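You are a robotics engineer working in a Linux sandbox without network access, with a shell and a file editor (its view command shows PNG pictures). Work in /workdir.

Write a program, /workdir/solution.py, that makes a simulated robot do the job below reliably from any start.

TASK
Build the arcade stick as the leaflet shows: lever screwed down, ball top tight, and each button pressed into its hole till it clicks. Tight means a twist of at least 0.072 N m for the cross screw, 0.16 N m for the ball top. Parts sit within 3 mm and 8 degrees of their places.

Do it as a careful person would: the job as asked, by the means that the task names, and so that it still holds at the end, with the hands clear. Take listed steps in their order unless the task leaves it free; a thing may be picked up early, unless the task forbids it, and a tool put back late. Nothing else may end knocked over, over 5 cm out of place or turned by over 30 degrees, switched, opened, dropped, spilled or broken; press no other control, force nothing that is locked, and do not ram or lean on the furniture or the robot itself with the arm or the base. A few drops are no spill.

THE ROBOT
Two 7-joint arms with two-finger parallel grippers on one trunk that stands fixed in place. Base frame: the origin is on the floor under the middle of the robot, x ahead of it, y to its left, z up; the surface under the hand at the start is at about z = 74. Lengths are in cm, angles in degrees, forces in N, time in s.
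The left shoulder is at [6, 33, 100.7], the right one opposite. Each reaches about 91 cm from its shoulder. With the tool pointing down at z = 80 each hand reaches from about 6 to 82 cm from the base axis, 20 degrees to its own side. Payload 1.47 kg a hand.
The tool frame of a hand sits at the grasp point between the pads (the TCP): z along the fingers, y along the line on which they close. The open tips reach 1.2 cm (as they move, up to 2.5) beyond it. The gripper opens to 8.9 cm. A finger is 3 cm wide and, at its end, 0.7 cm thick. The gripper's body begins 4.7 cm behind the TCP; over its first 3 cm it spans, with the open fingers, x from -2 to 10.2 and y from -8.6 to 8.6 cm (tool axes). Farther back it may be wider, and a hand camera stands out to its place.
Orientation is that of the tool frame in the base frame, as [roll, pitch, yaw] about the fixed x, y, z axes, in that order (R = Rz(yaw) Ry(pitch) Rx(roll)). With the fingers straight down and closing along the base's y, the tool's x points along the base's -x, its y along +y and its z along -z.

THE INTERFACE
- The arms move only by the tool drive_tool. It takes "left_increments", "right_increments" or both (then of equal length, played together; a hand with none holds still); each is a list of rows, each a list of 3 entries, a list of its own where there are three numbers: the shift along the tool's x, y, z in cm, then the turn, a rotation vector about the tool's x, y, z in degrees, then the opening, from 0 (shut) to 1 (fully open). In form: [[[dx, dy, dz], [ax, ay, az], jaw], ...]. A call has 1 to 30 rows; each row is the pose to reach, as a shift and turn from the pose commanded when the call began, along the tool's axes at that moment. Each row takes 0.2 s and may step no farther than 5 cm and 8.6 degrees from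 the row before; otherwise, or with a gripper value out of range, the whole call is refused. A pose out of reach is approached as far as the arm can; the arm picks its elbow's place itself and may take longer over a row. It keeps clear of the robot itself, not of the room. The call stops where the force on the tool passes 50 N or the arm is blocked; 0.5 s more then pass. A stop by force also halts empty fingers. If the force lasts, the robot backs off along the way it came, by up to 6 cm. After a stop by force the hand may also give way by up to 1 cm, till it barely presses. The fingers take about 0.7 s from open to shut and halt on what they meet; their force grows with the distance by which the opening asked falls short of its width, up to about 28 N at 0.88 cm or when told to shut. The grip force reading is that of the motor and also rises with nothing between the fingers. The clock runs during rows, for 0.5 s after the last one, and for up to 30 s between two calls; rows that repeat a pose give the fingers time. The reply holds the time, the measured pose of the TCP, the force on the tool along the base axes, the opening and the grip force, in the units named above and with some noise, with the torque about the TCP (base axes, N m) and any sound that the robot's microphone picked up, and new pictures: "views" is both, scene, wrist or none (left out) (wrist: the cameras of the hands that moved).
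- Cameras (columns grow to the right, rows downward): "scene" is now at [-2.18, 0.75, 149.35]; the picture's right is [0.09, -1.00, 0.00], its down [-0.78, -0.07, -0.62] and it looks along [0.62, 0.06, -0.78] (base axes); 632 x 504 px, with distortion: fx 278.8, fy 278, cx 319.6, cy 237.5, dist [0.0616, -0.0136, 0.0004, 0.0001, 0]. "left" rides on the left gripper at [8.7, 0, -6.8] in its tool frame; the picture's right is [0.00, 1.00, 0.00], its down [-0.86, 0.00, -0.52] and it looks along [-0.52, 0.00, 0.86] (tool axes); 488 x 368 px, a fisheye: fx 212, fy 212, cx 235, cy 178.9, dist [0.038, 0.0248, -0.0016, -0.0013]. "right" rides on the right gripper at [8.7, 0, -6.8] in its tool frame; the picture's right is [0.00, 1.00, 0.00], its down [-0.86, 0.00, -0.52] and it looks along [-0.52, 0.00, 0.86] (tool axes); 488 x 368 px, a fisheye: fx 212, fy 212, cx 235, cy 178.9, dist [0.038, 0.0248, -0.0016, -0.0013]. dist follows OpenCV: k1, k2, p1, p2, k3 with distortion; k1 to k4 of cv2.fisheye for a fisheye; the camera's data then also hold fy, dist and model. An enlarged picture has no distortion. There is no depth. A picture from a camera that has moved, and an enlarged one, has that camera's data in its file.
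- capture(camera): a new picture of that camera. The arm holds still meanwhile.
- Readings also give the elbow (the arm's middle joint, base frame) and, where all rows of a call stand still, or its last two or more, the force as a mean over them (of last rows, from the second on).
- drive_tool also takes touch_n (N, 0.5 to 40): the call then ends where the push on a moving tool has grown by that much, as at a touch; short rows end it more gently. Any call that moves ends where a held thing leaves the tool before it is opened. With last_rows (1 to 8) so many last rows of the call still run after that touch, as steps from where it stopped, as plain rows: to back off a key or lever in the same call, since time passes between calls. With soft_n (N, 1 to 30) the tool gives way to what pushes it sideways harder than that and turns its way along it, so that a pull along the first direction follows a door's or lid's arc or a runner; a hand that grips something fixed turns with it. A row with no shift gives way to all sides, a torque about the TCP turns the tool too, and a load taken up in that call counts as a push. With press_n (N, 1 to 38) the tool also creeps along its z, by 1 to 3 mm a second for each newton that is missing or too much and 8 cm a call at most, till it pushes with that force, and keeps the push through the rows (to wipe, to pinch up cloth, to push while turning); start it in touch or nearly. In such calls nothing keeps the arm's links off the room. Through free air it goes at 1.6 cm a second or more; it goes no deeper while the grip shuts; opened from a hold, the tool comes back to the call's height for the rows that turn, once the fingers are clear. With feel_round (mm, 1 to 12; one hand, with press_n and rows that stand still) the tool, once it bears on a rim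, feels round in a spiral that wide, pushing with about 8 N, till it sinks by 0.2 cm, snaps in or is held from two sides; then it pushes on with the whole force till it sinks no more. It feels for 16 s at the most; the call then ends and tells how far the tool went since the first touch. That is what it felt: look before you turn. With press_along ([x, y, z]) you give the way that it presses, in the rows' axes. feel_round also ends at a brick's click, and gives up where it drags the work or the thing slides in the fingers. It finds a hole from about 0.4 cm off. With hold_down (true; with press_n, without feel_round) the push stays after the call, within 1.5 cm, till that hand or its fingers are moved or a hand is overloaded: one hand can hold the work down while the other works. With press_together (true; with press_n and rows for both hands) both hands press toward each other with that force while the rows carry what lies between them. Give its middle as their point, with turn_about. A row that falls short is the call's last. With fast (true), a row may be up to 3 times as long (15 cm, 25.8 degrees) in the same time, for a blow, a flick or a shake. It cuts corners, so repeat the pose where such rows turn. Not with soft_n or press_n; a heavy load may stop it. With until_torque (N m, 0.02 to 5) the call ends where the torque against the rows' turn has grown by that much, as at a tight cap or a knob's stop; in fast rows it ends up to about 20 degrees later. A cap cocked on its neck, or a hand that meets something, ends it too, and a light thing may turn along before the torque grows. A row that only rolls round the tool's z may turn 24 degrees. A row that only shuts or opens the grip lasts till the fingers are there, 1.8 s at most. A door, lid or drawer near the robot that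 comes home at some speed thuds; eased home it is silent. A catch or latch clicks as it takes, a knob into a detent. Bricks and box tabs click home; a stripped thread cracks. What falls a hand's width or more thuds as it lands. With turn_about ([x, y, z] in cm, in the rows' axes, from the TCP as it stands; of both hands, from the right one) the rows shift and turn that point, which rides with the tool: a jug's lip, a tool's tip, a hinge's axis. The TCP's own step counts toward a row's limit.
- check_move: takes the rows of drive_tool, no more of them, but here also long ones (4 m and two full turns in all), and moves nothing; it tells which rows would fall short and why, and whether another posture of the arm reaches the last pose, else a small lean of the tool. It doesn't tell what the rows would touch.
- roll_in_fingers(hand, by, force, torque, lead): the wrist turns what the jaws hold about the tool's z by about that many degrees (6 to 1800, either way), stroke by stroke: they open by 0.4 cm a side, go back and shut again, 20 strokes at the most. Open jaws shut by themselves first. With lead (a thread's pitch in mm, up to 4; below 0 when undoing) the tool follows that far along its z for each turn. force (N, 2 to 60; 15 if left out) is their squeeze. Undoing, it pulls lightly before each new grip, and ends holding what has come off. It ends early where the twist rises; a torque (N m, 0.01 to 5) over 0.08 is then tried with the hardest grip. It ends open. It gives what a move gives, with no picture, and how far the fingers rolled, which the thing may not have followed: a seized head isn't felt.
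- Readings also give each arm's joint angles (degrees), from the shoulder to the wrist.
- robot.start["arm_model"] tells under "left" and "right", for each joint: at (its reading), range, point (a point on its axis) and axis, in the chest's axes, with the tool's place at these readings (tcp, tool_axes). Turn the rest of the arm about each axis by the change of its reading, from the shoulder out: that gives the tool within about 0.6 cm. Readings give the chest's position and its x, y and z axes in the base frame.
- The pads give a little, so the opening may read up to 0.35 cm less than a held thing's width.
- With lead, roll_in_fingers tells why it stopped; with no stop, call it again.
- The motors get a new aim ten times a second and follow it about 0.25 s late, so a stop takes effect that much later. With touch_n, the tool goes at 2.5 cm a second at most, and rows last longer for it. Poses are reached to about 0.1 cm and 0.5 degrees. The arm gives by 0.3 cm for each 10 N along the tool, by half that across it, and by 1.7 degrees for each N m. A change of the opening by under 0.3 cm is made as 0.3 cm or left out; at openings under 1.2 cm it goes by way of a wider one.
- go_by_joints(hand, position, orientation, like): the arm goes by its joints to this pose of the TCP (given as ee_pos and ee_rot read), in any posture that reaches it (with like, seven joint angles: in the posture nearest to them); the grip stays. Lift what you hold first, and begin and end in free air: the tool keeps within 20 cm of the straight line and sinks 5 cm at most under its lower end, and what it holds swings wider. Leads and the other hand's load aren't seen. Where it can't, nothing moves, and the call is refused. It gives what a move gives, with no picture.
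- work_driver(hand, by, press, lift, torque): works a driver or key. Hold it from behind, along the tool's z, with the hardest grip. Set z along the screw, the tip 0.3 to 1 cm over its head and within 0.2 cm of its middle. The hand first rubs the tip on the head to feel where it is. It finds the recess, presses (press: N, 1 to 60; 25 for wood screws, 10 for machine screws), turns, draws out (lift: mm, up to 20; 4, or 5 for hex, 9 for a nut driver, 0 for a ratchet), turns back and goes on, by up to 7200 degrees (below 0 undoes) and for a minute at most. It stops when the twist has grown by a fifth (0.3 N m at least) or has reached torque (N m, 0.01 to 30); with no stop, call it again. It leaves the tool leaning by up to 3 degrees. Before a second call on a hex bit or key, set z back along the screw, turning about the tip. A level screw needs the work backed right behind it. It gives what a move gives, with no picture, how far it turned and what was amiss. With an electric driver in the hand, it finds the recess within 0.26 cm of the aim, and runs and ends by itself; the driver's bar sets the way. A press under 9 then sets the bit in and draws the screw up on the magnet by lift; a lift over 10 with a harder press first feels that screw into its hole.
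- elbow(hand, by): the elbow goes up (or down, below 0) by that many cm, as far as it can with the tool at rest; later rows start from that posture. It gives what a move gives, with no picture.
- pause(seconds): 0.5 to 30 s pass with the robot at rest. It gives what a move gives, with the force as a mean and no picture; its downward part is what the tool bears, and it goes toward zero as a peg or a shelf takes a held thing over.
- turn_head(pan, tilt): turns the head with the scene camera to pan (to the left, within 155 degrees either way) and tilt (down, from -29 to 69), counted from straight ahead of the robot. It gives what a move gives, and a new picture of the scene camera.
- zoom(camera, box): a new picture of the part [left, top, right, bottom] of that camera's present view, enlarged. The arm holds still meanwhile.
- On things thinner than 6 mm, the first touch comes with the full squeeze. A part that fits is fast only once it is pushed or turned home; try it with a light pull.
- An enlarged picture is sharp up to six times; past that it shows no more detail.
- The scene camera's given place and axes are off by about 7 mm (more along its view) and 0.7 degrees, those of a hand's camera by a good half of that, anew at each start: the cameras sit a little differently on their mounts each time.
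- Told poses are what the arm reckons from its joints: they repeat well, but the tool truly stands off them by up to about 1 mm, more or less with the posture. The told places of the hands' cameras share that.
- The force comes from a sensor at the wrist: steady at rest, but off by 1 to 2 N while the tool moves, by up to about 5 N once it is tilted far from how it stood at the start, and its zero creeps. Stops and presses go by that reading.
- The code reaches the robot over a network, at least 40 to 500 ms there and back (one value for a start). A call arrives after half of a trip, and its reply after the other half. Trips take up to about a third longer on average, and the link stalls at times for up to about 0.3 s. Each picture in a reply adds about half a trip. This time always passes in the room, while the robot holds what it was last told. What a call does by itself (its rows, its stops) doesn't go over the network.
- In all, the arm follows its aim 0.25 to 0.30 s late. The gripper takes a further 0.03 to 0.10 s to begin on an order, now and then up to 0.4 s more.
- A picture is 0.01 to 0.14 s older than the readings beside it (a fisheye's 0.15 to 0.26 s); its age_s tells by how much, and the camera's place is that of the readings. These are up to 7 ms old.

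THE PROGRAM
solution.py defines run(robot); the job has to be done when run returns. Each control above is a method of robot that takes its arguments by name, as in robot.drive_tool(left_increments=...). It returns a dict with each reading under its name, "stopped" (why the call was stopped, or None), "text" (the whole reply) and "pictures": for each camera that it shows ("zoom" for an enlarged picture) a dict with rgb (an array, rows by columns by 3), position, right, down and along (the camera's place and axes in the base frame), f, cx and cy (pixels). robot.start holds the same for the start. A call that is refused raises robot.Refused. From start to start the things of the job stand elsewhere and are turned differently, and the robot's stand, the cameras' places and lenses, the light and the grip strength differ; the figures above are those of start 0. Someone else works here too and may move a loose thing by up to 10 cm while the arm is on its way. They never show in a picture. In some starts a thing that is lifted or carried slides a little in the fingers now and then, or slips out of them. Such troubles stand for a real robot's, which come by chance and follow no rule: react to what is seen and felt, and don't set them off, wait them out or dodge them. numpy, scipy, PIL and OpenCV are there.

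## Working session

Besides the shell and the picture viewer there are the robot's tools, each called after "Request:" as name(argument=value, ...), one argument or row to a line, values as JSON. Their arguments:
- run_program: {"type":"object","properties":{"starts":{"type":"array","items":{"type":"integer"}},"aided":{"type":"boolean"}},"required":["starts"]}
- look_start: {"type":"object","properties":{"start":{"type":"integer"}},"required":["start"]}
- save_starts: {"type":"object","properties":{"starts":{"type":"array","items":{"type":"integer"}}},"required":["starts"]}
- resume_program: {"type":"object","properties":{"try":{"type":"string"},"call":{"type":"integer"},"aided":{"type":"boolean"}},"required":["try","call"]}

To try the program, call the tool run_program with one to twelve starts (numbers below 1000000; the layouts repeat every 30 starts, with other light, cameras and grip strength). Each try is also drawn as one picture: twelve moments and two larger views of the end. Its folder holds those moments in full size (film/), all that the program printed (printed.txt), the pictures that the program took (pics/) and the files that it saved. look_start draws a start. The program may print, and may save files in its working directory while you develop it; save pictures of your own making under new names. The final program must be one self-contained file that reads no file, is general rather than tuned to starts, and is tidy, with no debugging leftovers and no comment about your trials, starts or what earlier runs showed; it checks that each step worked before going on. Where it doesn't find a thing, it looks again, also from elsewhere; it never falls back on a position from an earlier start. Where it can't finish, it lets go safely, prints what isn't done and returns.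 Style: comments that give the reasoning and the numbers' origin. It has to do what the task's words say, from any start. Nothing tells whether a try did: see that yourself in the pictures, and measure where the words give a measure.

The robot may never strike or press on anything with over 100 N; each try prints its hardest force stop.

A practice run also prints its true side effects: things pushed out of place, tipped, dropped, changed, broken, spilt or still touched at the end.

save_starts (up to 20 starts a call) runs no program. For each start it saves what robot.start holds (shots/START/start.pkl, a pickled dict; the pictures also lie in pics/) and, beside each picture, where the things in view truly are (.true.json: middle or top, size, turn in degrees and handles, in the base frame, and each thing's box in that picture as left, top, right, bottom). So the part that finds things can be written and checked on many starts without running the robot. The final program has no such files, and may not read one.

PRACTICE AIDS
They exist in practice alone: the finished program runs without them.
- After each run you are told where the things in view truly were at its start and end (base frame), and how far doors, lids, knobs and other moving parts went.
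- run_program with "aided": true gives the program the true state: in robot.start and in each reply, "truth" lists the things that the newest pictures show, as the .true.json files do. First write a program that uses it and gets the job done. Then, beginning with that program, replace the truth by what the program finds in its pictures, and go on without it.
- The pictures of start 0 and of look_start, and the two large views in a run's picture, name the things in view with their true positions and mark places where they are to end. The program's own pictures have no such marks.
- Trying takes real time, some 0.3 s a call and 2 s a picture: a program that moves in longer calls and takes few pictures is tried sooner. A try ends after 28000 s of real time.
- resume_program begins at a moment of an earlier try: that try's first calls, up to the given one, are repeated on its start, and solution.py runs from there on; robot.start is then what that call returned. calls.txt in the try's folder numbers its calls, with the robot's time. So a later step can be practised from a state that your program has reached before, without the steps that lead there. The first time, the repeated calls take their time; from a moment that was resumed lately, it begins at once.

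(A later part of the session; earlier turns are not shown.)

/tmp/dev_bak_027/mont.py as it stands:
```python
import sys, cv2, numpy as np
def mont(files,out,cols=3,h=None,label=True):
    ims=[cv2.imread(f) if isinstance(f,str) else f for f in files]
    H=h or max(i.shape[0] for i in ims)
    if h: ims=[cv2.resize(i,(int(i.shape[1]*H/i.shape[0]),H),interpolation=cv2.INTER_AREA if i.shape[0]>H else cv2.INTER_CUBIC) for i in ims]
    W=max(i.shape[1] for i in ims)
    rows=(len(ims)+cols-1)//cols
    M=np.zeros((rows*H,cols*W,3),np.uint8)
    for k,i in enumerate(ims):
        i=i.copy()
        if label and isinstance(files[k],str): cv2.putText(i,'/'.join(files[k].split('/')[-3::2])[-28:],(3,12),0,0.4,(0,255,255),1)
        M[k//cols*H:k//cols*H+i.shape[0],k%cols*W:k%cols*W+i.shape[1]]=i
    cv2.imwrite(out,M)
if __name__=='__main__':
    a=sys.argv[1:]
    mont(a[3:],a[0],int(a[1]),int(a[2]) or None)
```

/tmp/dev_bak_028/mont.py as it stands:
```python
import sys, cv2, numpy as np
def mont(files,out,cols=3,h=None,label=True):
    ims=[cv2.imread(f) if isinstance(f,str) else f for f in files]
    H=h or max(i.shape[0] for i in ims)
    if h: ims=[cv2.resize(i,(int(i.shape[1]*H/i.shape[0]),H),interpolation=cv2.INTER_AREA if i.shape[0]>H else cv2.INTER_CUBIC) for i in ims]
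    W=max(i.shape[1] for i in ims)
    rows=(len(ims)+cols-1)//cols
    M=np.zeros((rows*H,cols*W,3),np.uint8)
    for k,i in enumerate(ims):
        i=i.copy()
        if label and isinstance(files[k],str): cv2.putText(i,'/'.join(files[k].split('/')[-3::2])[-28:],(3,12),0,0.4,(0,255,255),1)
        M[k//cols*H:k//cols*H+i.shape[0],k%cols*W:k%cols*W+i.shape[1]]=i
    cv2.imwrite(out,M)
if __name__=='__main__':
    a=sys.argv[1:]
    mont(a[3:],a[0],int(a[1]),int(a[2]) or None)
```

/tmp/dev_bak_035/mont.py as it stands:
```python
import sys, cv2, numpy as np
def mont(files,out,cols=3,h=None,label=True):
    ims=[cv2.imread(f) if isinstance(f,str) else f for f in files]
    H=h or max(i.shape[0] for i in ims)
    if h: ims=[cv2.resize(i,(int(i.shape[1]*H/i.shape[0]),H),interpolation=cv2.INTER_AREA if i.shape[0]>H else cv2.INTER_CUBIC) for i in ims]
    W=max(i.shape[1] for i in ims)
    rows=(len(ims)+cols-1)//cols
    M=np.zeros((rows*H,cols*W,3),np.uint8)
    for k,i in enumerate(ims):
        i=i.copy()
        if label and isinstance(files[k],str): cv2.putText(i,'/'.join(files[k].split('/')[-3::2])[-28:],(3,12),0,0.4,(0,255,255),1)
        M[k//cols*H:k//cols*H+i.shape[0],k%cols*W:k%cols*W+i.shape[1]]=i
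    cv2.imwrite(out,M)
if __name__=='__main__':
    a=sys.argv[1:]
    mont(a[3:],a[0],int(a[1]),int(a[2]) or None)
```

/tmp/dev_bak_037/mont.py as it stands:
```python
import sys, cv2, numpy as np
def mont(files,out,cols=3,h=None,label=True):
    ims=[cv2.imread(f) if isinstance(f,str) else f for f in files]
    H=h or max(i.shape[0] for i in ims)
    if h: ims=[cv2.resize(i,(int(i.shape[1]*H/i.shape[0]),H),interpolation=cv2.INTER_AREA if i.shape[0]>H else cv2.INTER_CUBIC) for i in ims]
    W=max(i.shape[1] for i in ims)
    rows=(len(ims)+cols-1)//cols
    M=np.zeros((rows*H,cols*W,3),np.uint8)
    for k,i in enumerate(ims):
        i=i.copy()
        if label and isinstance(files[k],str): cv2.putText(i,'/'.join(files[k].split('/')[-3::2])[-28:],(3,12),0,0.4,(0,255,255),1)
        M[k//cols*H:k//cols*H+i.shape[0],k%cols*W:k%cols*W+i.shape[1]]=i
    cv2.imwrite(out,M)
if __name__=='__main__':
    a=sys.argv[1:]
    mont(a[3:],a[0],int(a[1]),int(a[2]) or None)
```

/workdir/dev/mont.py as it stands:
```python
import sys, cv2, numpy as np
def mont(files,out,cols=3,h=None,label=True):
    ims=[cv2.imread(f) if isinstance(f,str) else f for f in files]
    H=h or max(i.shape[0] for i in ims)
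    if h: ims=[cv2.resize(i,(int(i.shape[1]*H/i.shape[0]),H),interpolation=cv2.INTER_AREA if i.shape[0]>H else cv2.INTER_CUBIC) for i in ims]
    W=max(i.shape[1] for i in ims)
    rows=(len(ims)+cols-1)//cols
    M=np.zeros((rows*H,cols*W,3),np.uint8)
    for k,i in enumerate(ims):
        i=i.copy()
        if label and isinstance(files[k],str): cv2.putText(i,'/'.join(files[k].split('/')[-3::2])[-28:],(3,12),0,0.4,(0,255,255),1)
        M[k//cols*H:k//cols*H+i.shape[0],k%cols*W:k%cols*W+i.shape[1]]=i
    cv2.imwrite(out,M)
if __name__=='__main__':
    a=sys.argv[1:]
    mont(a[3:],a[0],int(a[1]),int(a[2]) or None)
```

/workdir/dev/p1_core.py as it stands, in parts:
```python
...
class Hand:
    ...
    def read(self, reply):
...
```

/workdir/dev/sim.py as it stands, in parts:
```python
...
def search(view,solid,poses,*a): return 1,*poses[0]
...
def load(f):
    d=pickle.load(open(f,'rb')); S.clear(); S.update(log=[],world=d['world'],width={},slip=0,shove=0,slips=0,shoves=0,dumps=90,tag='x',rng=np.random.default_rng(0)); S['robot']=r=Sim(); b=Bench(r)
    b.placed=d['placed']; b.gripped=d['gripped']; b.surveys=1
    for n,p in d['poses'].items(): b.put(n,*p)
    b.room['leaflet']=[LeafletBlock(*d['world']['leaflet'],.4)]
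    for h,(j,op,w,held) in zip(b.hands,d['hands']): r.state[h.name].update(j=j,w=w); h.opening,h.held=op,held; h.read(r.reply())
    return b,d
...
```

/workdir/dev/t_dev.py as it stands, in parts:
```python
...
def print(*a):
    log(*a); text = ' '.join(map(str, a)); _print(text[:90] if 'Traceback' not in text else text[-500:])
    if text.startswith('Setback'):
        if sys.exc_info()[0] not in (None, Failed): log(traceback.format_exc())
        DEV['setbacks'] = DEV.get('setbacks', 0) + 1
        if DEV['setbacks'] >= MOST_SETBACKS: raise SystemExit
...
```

View /tmp/m.png

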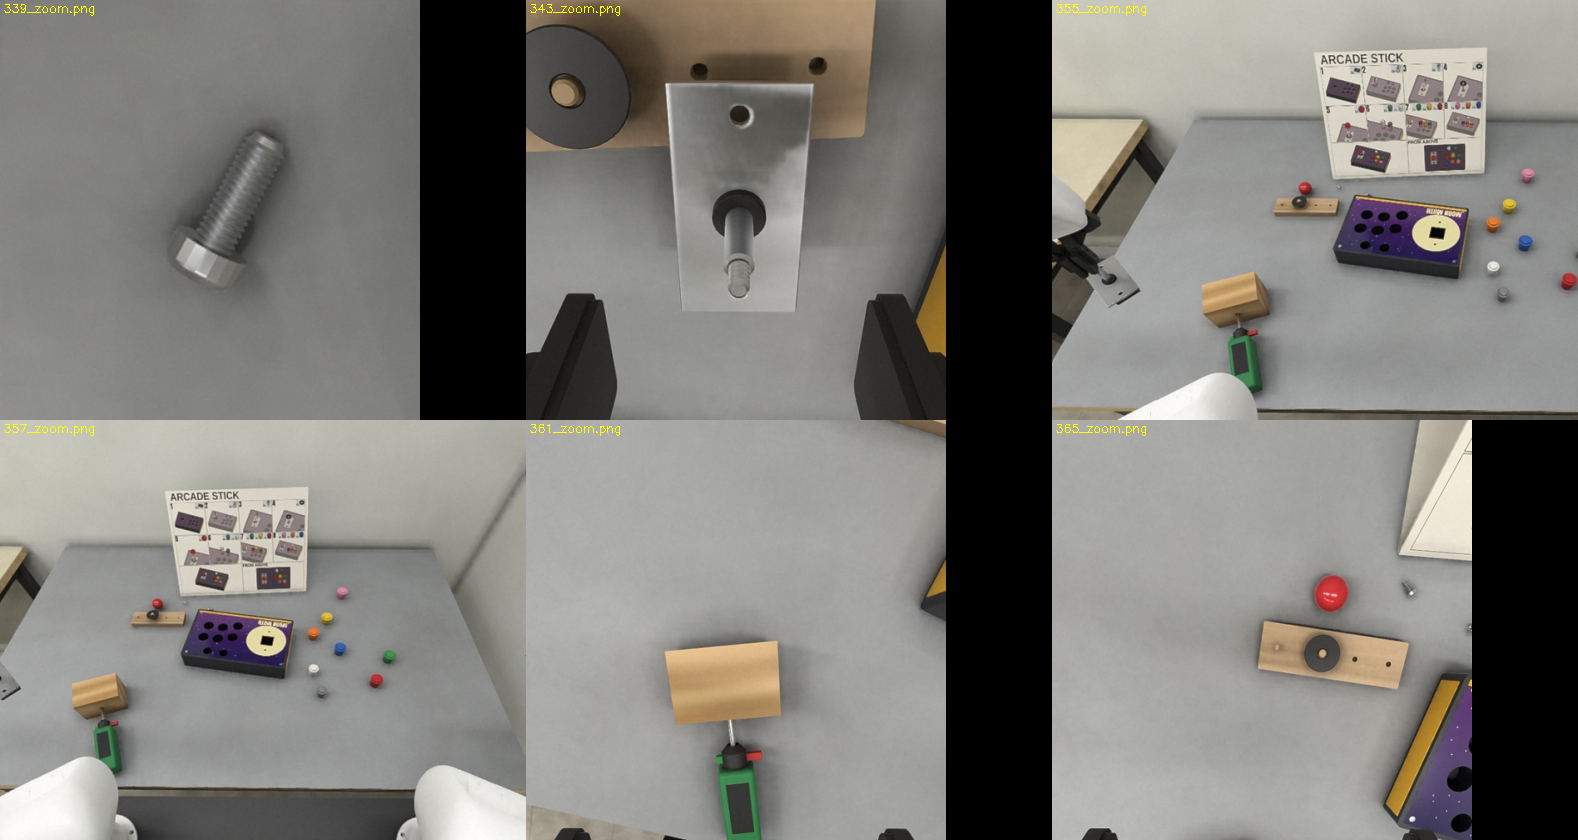

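```bash
cd /workdir/runs && python3 - <<'E'
import glob,json,os
for s in (259,260,261):
    d=f'057_start{s}/pics'; fs=sorted(glob.glob(d+'/*.json'), key=lambda f:int(os.path.basename(f).split('_')[0]))
    print(s,[os.path.basename(f)[:-5].split('_')[0] for f in fs if json.load(open(f))['position'][2]>140][:14])
E
ls 057_start259/film 057_start260/film 057_start261/film | tr '\n' ' '
```

```text
259 ['000', '008', '009', '010', '181', '182', '183', '430', '431', '432', '668', '669', '670', '905']
260 ['000', '009', '010', '011', '235', '236', '237', '381', '382', '383', '530', '531', '532', '674']
261 ['000', '008', '009', '010', '321', '322', '323', '488', '489', '490', '652', '653', '654', '815']
057_start259/film: 00_0s.png 01_55s.png 02_104s.png 03_194s.png 04_304s.png 05_490s.png 06_723s.png 07_897s.png 08_1108s.png 09_1442s.png 10_1772s.png 11_2084s.png  057_start260/film: 00_0s.png 01_49s.png 02_88s.png 03_140s.png 04_224s.png 05_355s.png 06_494s.png 07_688s.png 08_856s.png 09_1061s.png 10_1242s.png 11_1454s.png  057_start261/film: 00_0s.png 01_50s.png 02_101s.png 03_170s.png 04_287s.png 05_445s.png 06_688s.png 07_853s.png 08_1052s.png 09_1301s.png 10_1621s.png 11_1931s.png 
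```

```bash
cd /workdir/runs && ls 057_start259/pics | grep png | sed -n 25,45p | tr '\n' ' '; echo; ls 057_start260/pics | grep png | sed -n 30,52p | tr '\n' ' '; echo;  ls 057_start261/pics | grep png | sed -n 50,110p | tr '\n' ' '; python3 /workdir/dev/mont.py /tmp/m.png 3 450 057_start259/pics/181_zoom.png 057_start259/pics/430_zoom.png 057_start259/film/04_304s.png 057_start261/pics/321_zoom.png 057_start260/pics/235_zoom.png 057_start260/pics/382_zoom.png && echo ok
```

```text
1009_zoom.png 100_zoom.png 1013_zoom.png 1017_zoom.png 1021_zoom.png 1026_zoom.png 1030_zoom.png 1034_zoom.png 1038_zoom.png 1042_zoom.png 1046_zoom.png 104_zoom.png 1050_zoom.png 1054_zoom.png 1063_zoom.png 1067_zoom.png 1074_zoom.png 1078_zoom.png 1085_zoom.png 1089_zoom.png 1096_zoom.png 
146_zoom.png 150_zoom.png 155_zoom.png 159_zoom.png 164_zoom.png 170_zoom.png 176_zoom.png 185_zoom.png 189_zoom.png 199_zoom.png 203_zoom.png 212_zoom.png 223_zoom.png 235_zoom.png 236_zoom.png 237_zoom.png 242_zoom.png 246_zoom.png 250_zoom.png 254_zoom.png 258_zoom.png 263_zoom.png 267_zoom.png 
1118_zoom.png 1122_zoom.png 1126_zoom.png 1131_zoom.png 1135_zoom.png 113_zoom.png 117_zoom.png 126_zoom.png 134_zoom.png 138_zoom.png 147_zoom.png 151_zoom.png 156_zoom.png 160_zoom.png 165_zoom.png 169_zoom.png 174_zoom.png 188_zoom.png 197_zoom.png 201_zoom.png 213_zoom.png 217_zoom.png 235_zoom.png 239_zoom.png 244_zoom.png 252_zoom.png 263_zoom.png 267_zoom.png 271_zoom.png 273_zoom.png 282_zoom.png 286_zoom.png 288_zoom.png 298_zoom.png 304_zoom.png 313_zoom.png 321_zoom.png 322_zoom.png 323_zoom.png 327_zoom.png 331_zoom.png 335_zoom.png 339_zoom.png 343_zoom.png 348_zoom.png 352_zoom.png 356_zoom.png 360_zoom.png 366_zoom.png 370_zoom.png 375_zoom.png 379_zoom.png 383_zoom.png 387_zoom.png 391_zoom.png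 395_zoom.png 400_zoom.png 406_zoom.png 413_zoom.png 417_zoom.png 425_zoom.png ok
```

View /tmp/m.png

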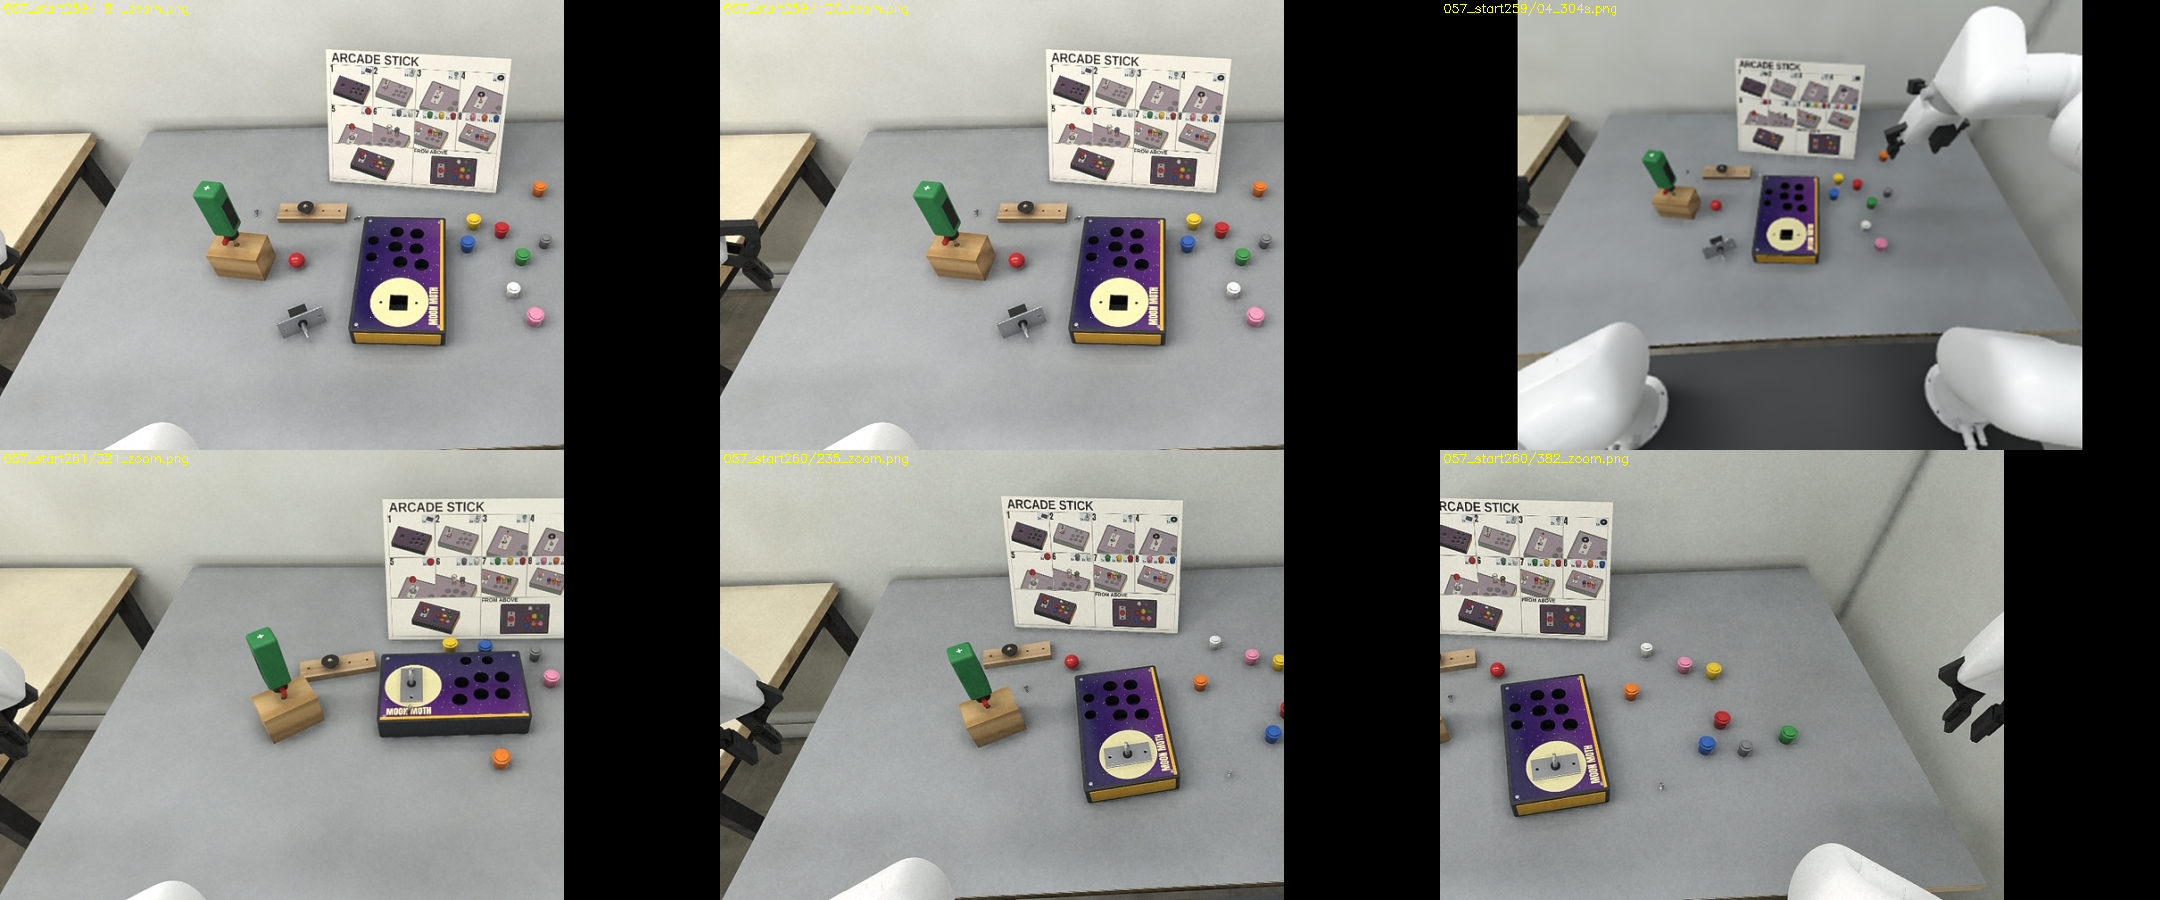

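```bash
cd /workdir/runs/057_start260/pics && ls | grep png | sort -n | sed -n 36,125p | sed 's/_zoom.png//' | tr '\n' ' '; sed -n 150,215p ../calls.txt | awk '{printf "%s %s %s | ", $1,$2,substr($4,1,5)} END {print ""}'; python3 /workdir/dev/mont.py /tmp/m.png 5 300 176_zoom.png 185_zoom.png 189_zoom.png 199_zoom.png 203_zoom.png 212_zoom.png 223_zoom.png $(ls | grep png | sort -n | awk -F_ '$1>335 && $1<381' | tail -8) && echo ok
```

```text
176 185 189 199 203 212 223 235 236 237 242 246 250 254 258 263 267 271 275 282 286 290 294 298 303 307 311 315 322 329 333 341 345 353 357 364 369 377 381 382 383 387 391 395 399 404 408 412 416 420 426 431 435 439 443 447 451 455 459 466 472 477 484 488 496 500 506 512 520 530 531 532 536 540 544 548 552 556 560 564 568 575 579 583 587 591 595 599 603 607 150 233.8 drive | 151 234.0 check | 152 237.2 drive | 153 238.3 pause | 154 238.4 zoom | 155 238.7 check | 156 239.7 drive | 157 240.8 pause | 158 240.9 zoom | 159 242.1 drive | 160 243.3 drive | 161 245.5 drive | 162 250.0 drive | 163 251.6 drive | 164 253.7 drive | 165 255.5 drive | 166 256.6 pause | 167 256.9 zoom | 168 257.2 check | 169 261.6 drive | 170 262.7 pause | 171 262.8 zoom | 172 263.8 drive | 173 267.2 drive | 174 269.0 drive | 175 271.2 drive | 176 271.4 check | 177 276.0 drive | 178 277.1 pause | 179 277.2 zoom | 180 277.6 check | 181 283.9 drive | 182 284.7 drive | 183 285.5 drive | 184 286.9 drive | 185 289.2 drive | 186 290.1 drive | 187 291.1 drive | 188 292.2 pause | 189 292.3 zoom | 190 294.7 drive | 191 294.9 check | 192 301.6 drive | 193 302.9 drive | 194 305.8 drive | 195 307.4 drive | 196 308.8 drive | 197 308.9 check | 198 314.9 drive | 199 316.0 go_by | 200 316.2 zoom | 201 316.3 zoom | 202 316.5 zoom | 203 316.7 check | 204 318.3 drive | 205 319.4 pause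 | 206 319.5 zoom | 207 319.7 check | 208 322.0 drive | 209 323.1 pause | 210 323.2 zoom | 211 323.4 check | 212 325.6 drive | 213 326.7 pause | 214 326.8 zoom | 215 327.0 check | 
ok
```

View /tmp/m.png

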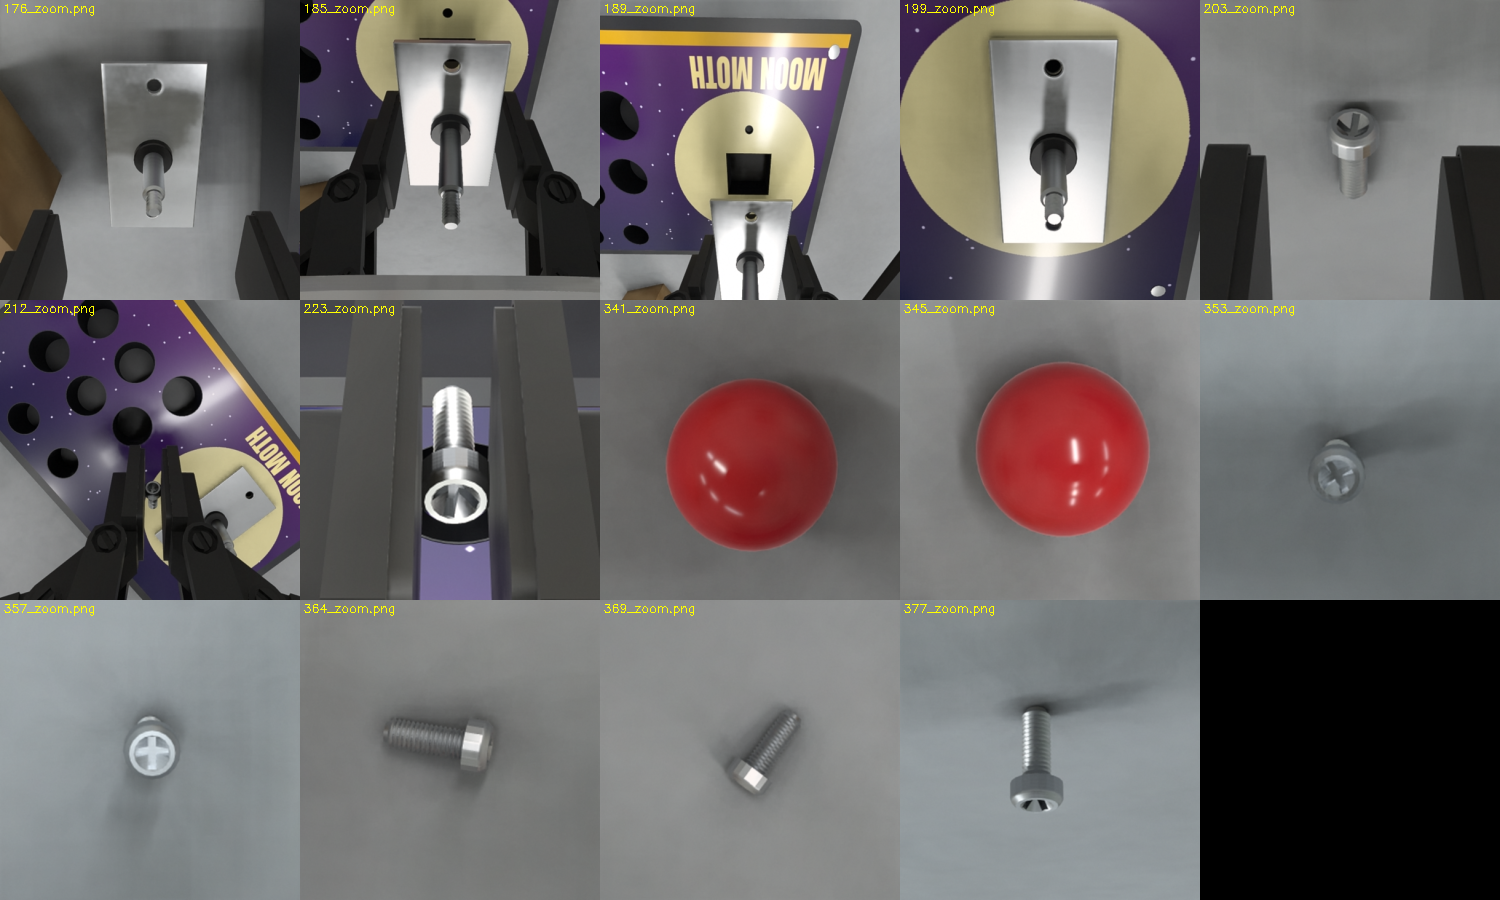

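```bash
cd /workdir/runs/057_start261/pics && ls | grep png | sort -n | awk -F_ '$1>280 && $1<490' | sed 's/_zoom.png//' | tr '\n' ' '; python3 /workdir/dev/mont.py /tmp/m.png 6 260 298_zoom.png 304_zoom.png 313_zoom.png $(ls | grep png | sort -n | awk -F_ '$1>413 && $1<488' | tail -15) && echo ok; sed -n 125,165p ../../057_start259/calls.txt | awk '{printf "%s %s %s | ", $1,$2,substr($4,1,5)} END {print ""}'; sed -n 245,285p ../calls.txt | awk '{printf "%s %s %s | ", $1,$2,substr($4,1,5)} END {print ""}'
```

```text
282 286 288 298 304 313 321 322 323 327 331 335 339 343 348 352 356 360 366 370 375 379 383 387 391 395 400 406 413 417 425 429 433 437 445 449 453 458 462 466 470 475 479 483 488 489 ok
125 177.6 check | 126 184.8 drive | 127 185.8 pause | 128 185.9 zoom | 129 186.1 check | 130 192.7 drive | 131 193.8 pause | 132 193.8 zoom | 133 194.5 check | 134 199.1 drive | 135 200.2 pause | 136 200.2 zoom | 137 200.4 check | 138 204.2 drive | 139 205.2 pause | 140 205.3 zoom | 141 205.6 check | 142 208.3 drive | 143 209.3 pause | 144 209.4 zoom | 145 210.3 drive | 146 213.5 drive | 147 215.1 drive | 148 217.5 drive | 149 219.7 drive | 150 219.8 check | 151 223.3 drive | 152 224.8 go_by | 153 224.9 zoom | 154 225.0 zoom | 155 225.1 zoom | 156 225.2 check | 157 227.0 drive | 158 228.0 pause | 159 228.1 zoom | 160 228.2 check | 161 231.2 drive | 162 232.2 pause | 163 232.3 zoom | 164 232.4 check | 165 235.4 drive | 
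245 407.6 check | 246 408.7 drive | 247 409.9 pause | 248 410.2 zoom | 249 411.6 pause | 250 411.8 zoom | 251 413.0 drive | 252 414.3 drive | 253 417.1 drive | 254 418.5 drive | 255 420.2 drive | 256 421.9 drive | 257 424.1 drive | 258 425.3 pause | 259 425.5 zoom | 260 426.1 check | 261 431.9 drive | 262 432.2 check | 263 438.7 drive | 264 439.9 pause | 265 440.1 zoom | 266 441.4 drive | 267 444.8 drive | 268 446.5 drive | 269 448.9 drive | 270 449.2 check | 271 453.6 drive | 272 454.8 pause | 273 455.0 zoom | 274 455.7 check | 275 459.1 drive | 276 461.4 drive | 277 461.7 check | 278 467.3 drive | 279 469.2 go_by | 280 469.5 zoom | 281 469.8 zoom | 282 470.1 zoom | 283 470.5 check | 284 472.5 drive | 285 473.7 pause | 
```

View /tmp/m.png

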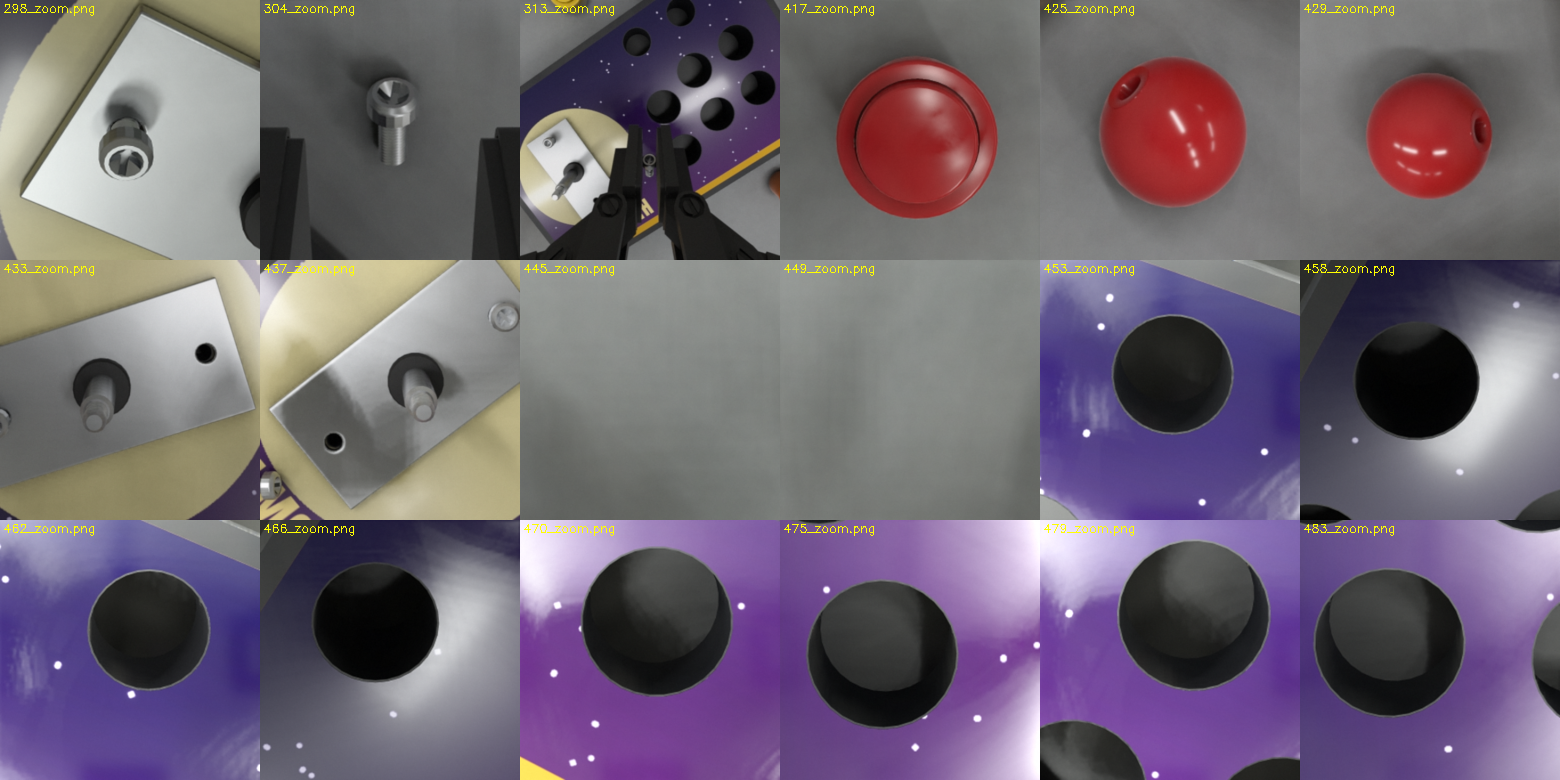

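```bash
cd /workdir && cp -r dev /tmp/bak_c12 && python3 - <<'E'
import glob,re,numpy as np
q=[]
for f in sorted(glob.glob('runs/0[345]*_start*/log.txt')):
    for l in open(f):
        m=re.search(r'held (first|second) screw #(\d+) q ([\d.]+).*tilt ([\d.]+)/(\d+)',l)
        if m: q.append((float(m[3]),f[5:17],int(m[2]),float(m[4]),int(m[5])))
q.sort(); print(len(q),np.percentile([x[0] for x in q],[1,5,25,50])); print(q[:14])
print('bad tilt',[x for x in q if abs(x[3]-x[4])>5])
for f in sorted(glob.glob('runs/0[345]*_start*/log.txt')):
    L=open(f).read().splitlines()
    for i,l in enumerate(L):
        if 'left the tool' in l:
            g=[k for k in range(i) if ' grip ' in L[k]]
            if g: print(f[5:17], L[g[-1]][:62], '|', l[:12], '|', L[i-1][:50] if g[-1]!=i-1 else '')
E
```

```text
313 [0.4312 0.64   0.72   0.77  ]
[(0.39, '041_start210', 31, 28.5, 41), (0.41, '041_start210', 33, 21.7, 1), (0.42, '054_start204', 22, 14.5, 1), (0.43, '041_start222', 30, 26.4, 27), (0.44, '035_start139', 35, 1.0, 1), (0.45, '040_start204', 18, 9.9, 24), (0.49, '041_start210', 21, 15.2, 1), (0.51, '040_start195', 34, 7.5, 16), (0.51, '041_start221', 39, 15.9, 9), (0.58, '041_start210', 35, 5.9, 21), (0.6, '038_start173', 17, 14.2, 14), (0.61, '040_start204', 19, 14.4, 15), (0.63, '041_start221', 35, 10.4, 1), (0.63, '041_start221', 81, 1.2, 5)]
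bad tilt [(0.39, '041_start210', 31, 28.5, 41), (0.41, '041_start210', 33, 21.7, 1), (0.42, '054_start204', 22, 14.5, 1), (0.45, '040_start204', 18, 9.9, 24), (0.49, '041_start210', 21, 15.2, 1), (0.51, '040_start195', 34, 7.5, 16), (0.51, '041_start221', 39, 15.9, 9), (0.58, '041_start210', 35, 5.9, 21), (0.63, '041_start221', 35, 10.4, 1), (0.64, '041_start221', 37, 0.1, 9)]
030_start105 [183 392s]  grip blue r lean 45 reach 47 w 3.31 at [ 48.49 -13 | [186 398s] ! | [184 394s] Setback: the blue cannot be carried to 
032_start100 [223 495s]  grip grey r lean 45 reach 66 w 2.71 at [ 71.33 -27 | [224 497s] ! | 
038_start144 [189 315s]  grip first screw l lean 0 reach 70 w 0.93 at [75.1 | [206 346s] ! | [204 342s]  held first screw #16 q 0.74 hold [-1.0
038_start149 [187 293s]  grip lever l lean 0 reach 57 w 4.39 at [62.48 25.6 | [188 296s] ! | 
038_start154 [302 577s]  grip first screw r lean 0 reach 69 w 0.86 at [62.1 | [478 874s] ! | [429 810s]  set down [ 28.05 -46.7  107.98]
038_start165 [344 554s]  grip first screw l lean 0 reach 55 w 0.93 at [58.1 | [348 563s] ! | [346 559s]  set down [58.15 15.15 84.47]
041_start216 [191 328s]  grip lever l lean 0 reach 54 w 4.39 at [59.82 28.4 | [192 330s] ! | 
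041_start216 [330 545s]  grip lever l lean 15 reach 26 w 0.87 at [27.91 46. | [334 556s] ! | 
041_start221 [148 229s]  grip lever r lean 0 reach 62 w 0.87 at [56.47  3.4 | [151 233s] ! | 
041_start221 [617 919s]  grip first screw l lean 0 reach 65 w 0.87 at [69.3 | [803 1073s]  | 
041_start223 [369 652s]  grip first screw l lean 0 reach 56 w 0.87 at [ 36. | [372 658s] ! | 
054_start221 [149 224s]  grip lever r lean 0 reach 62 w 0.87 at [56.49  3.5 | [286 419s] ! | [282 407s]  inspect first screw [ 69.61 -31.07  74
```

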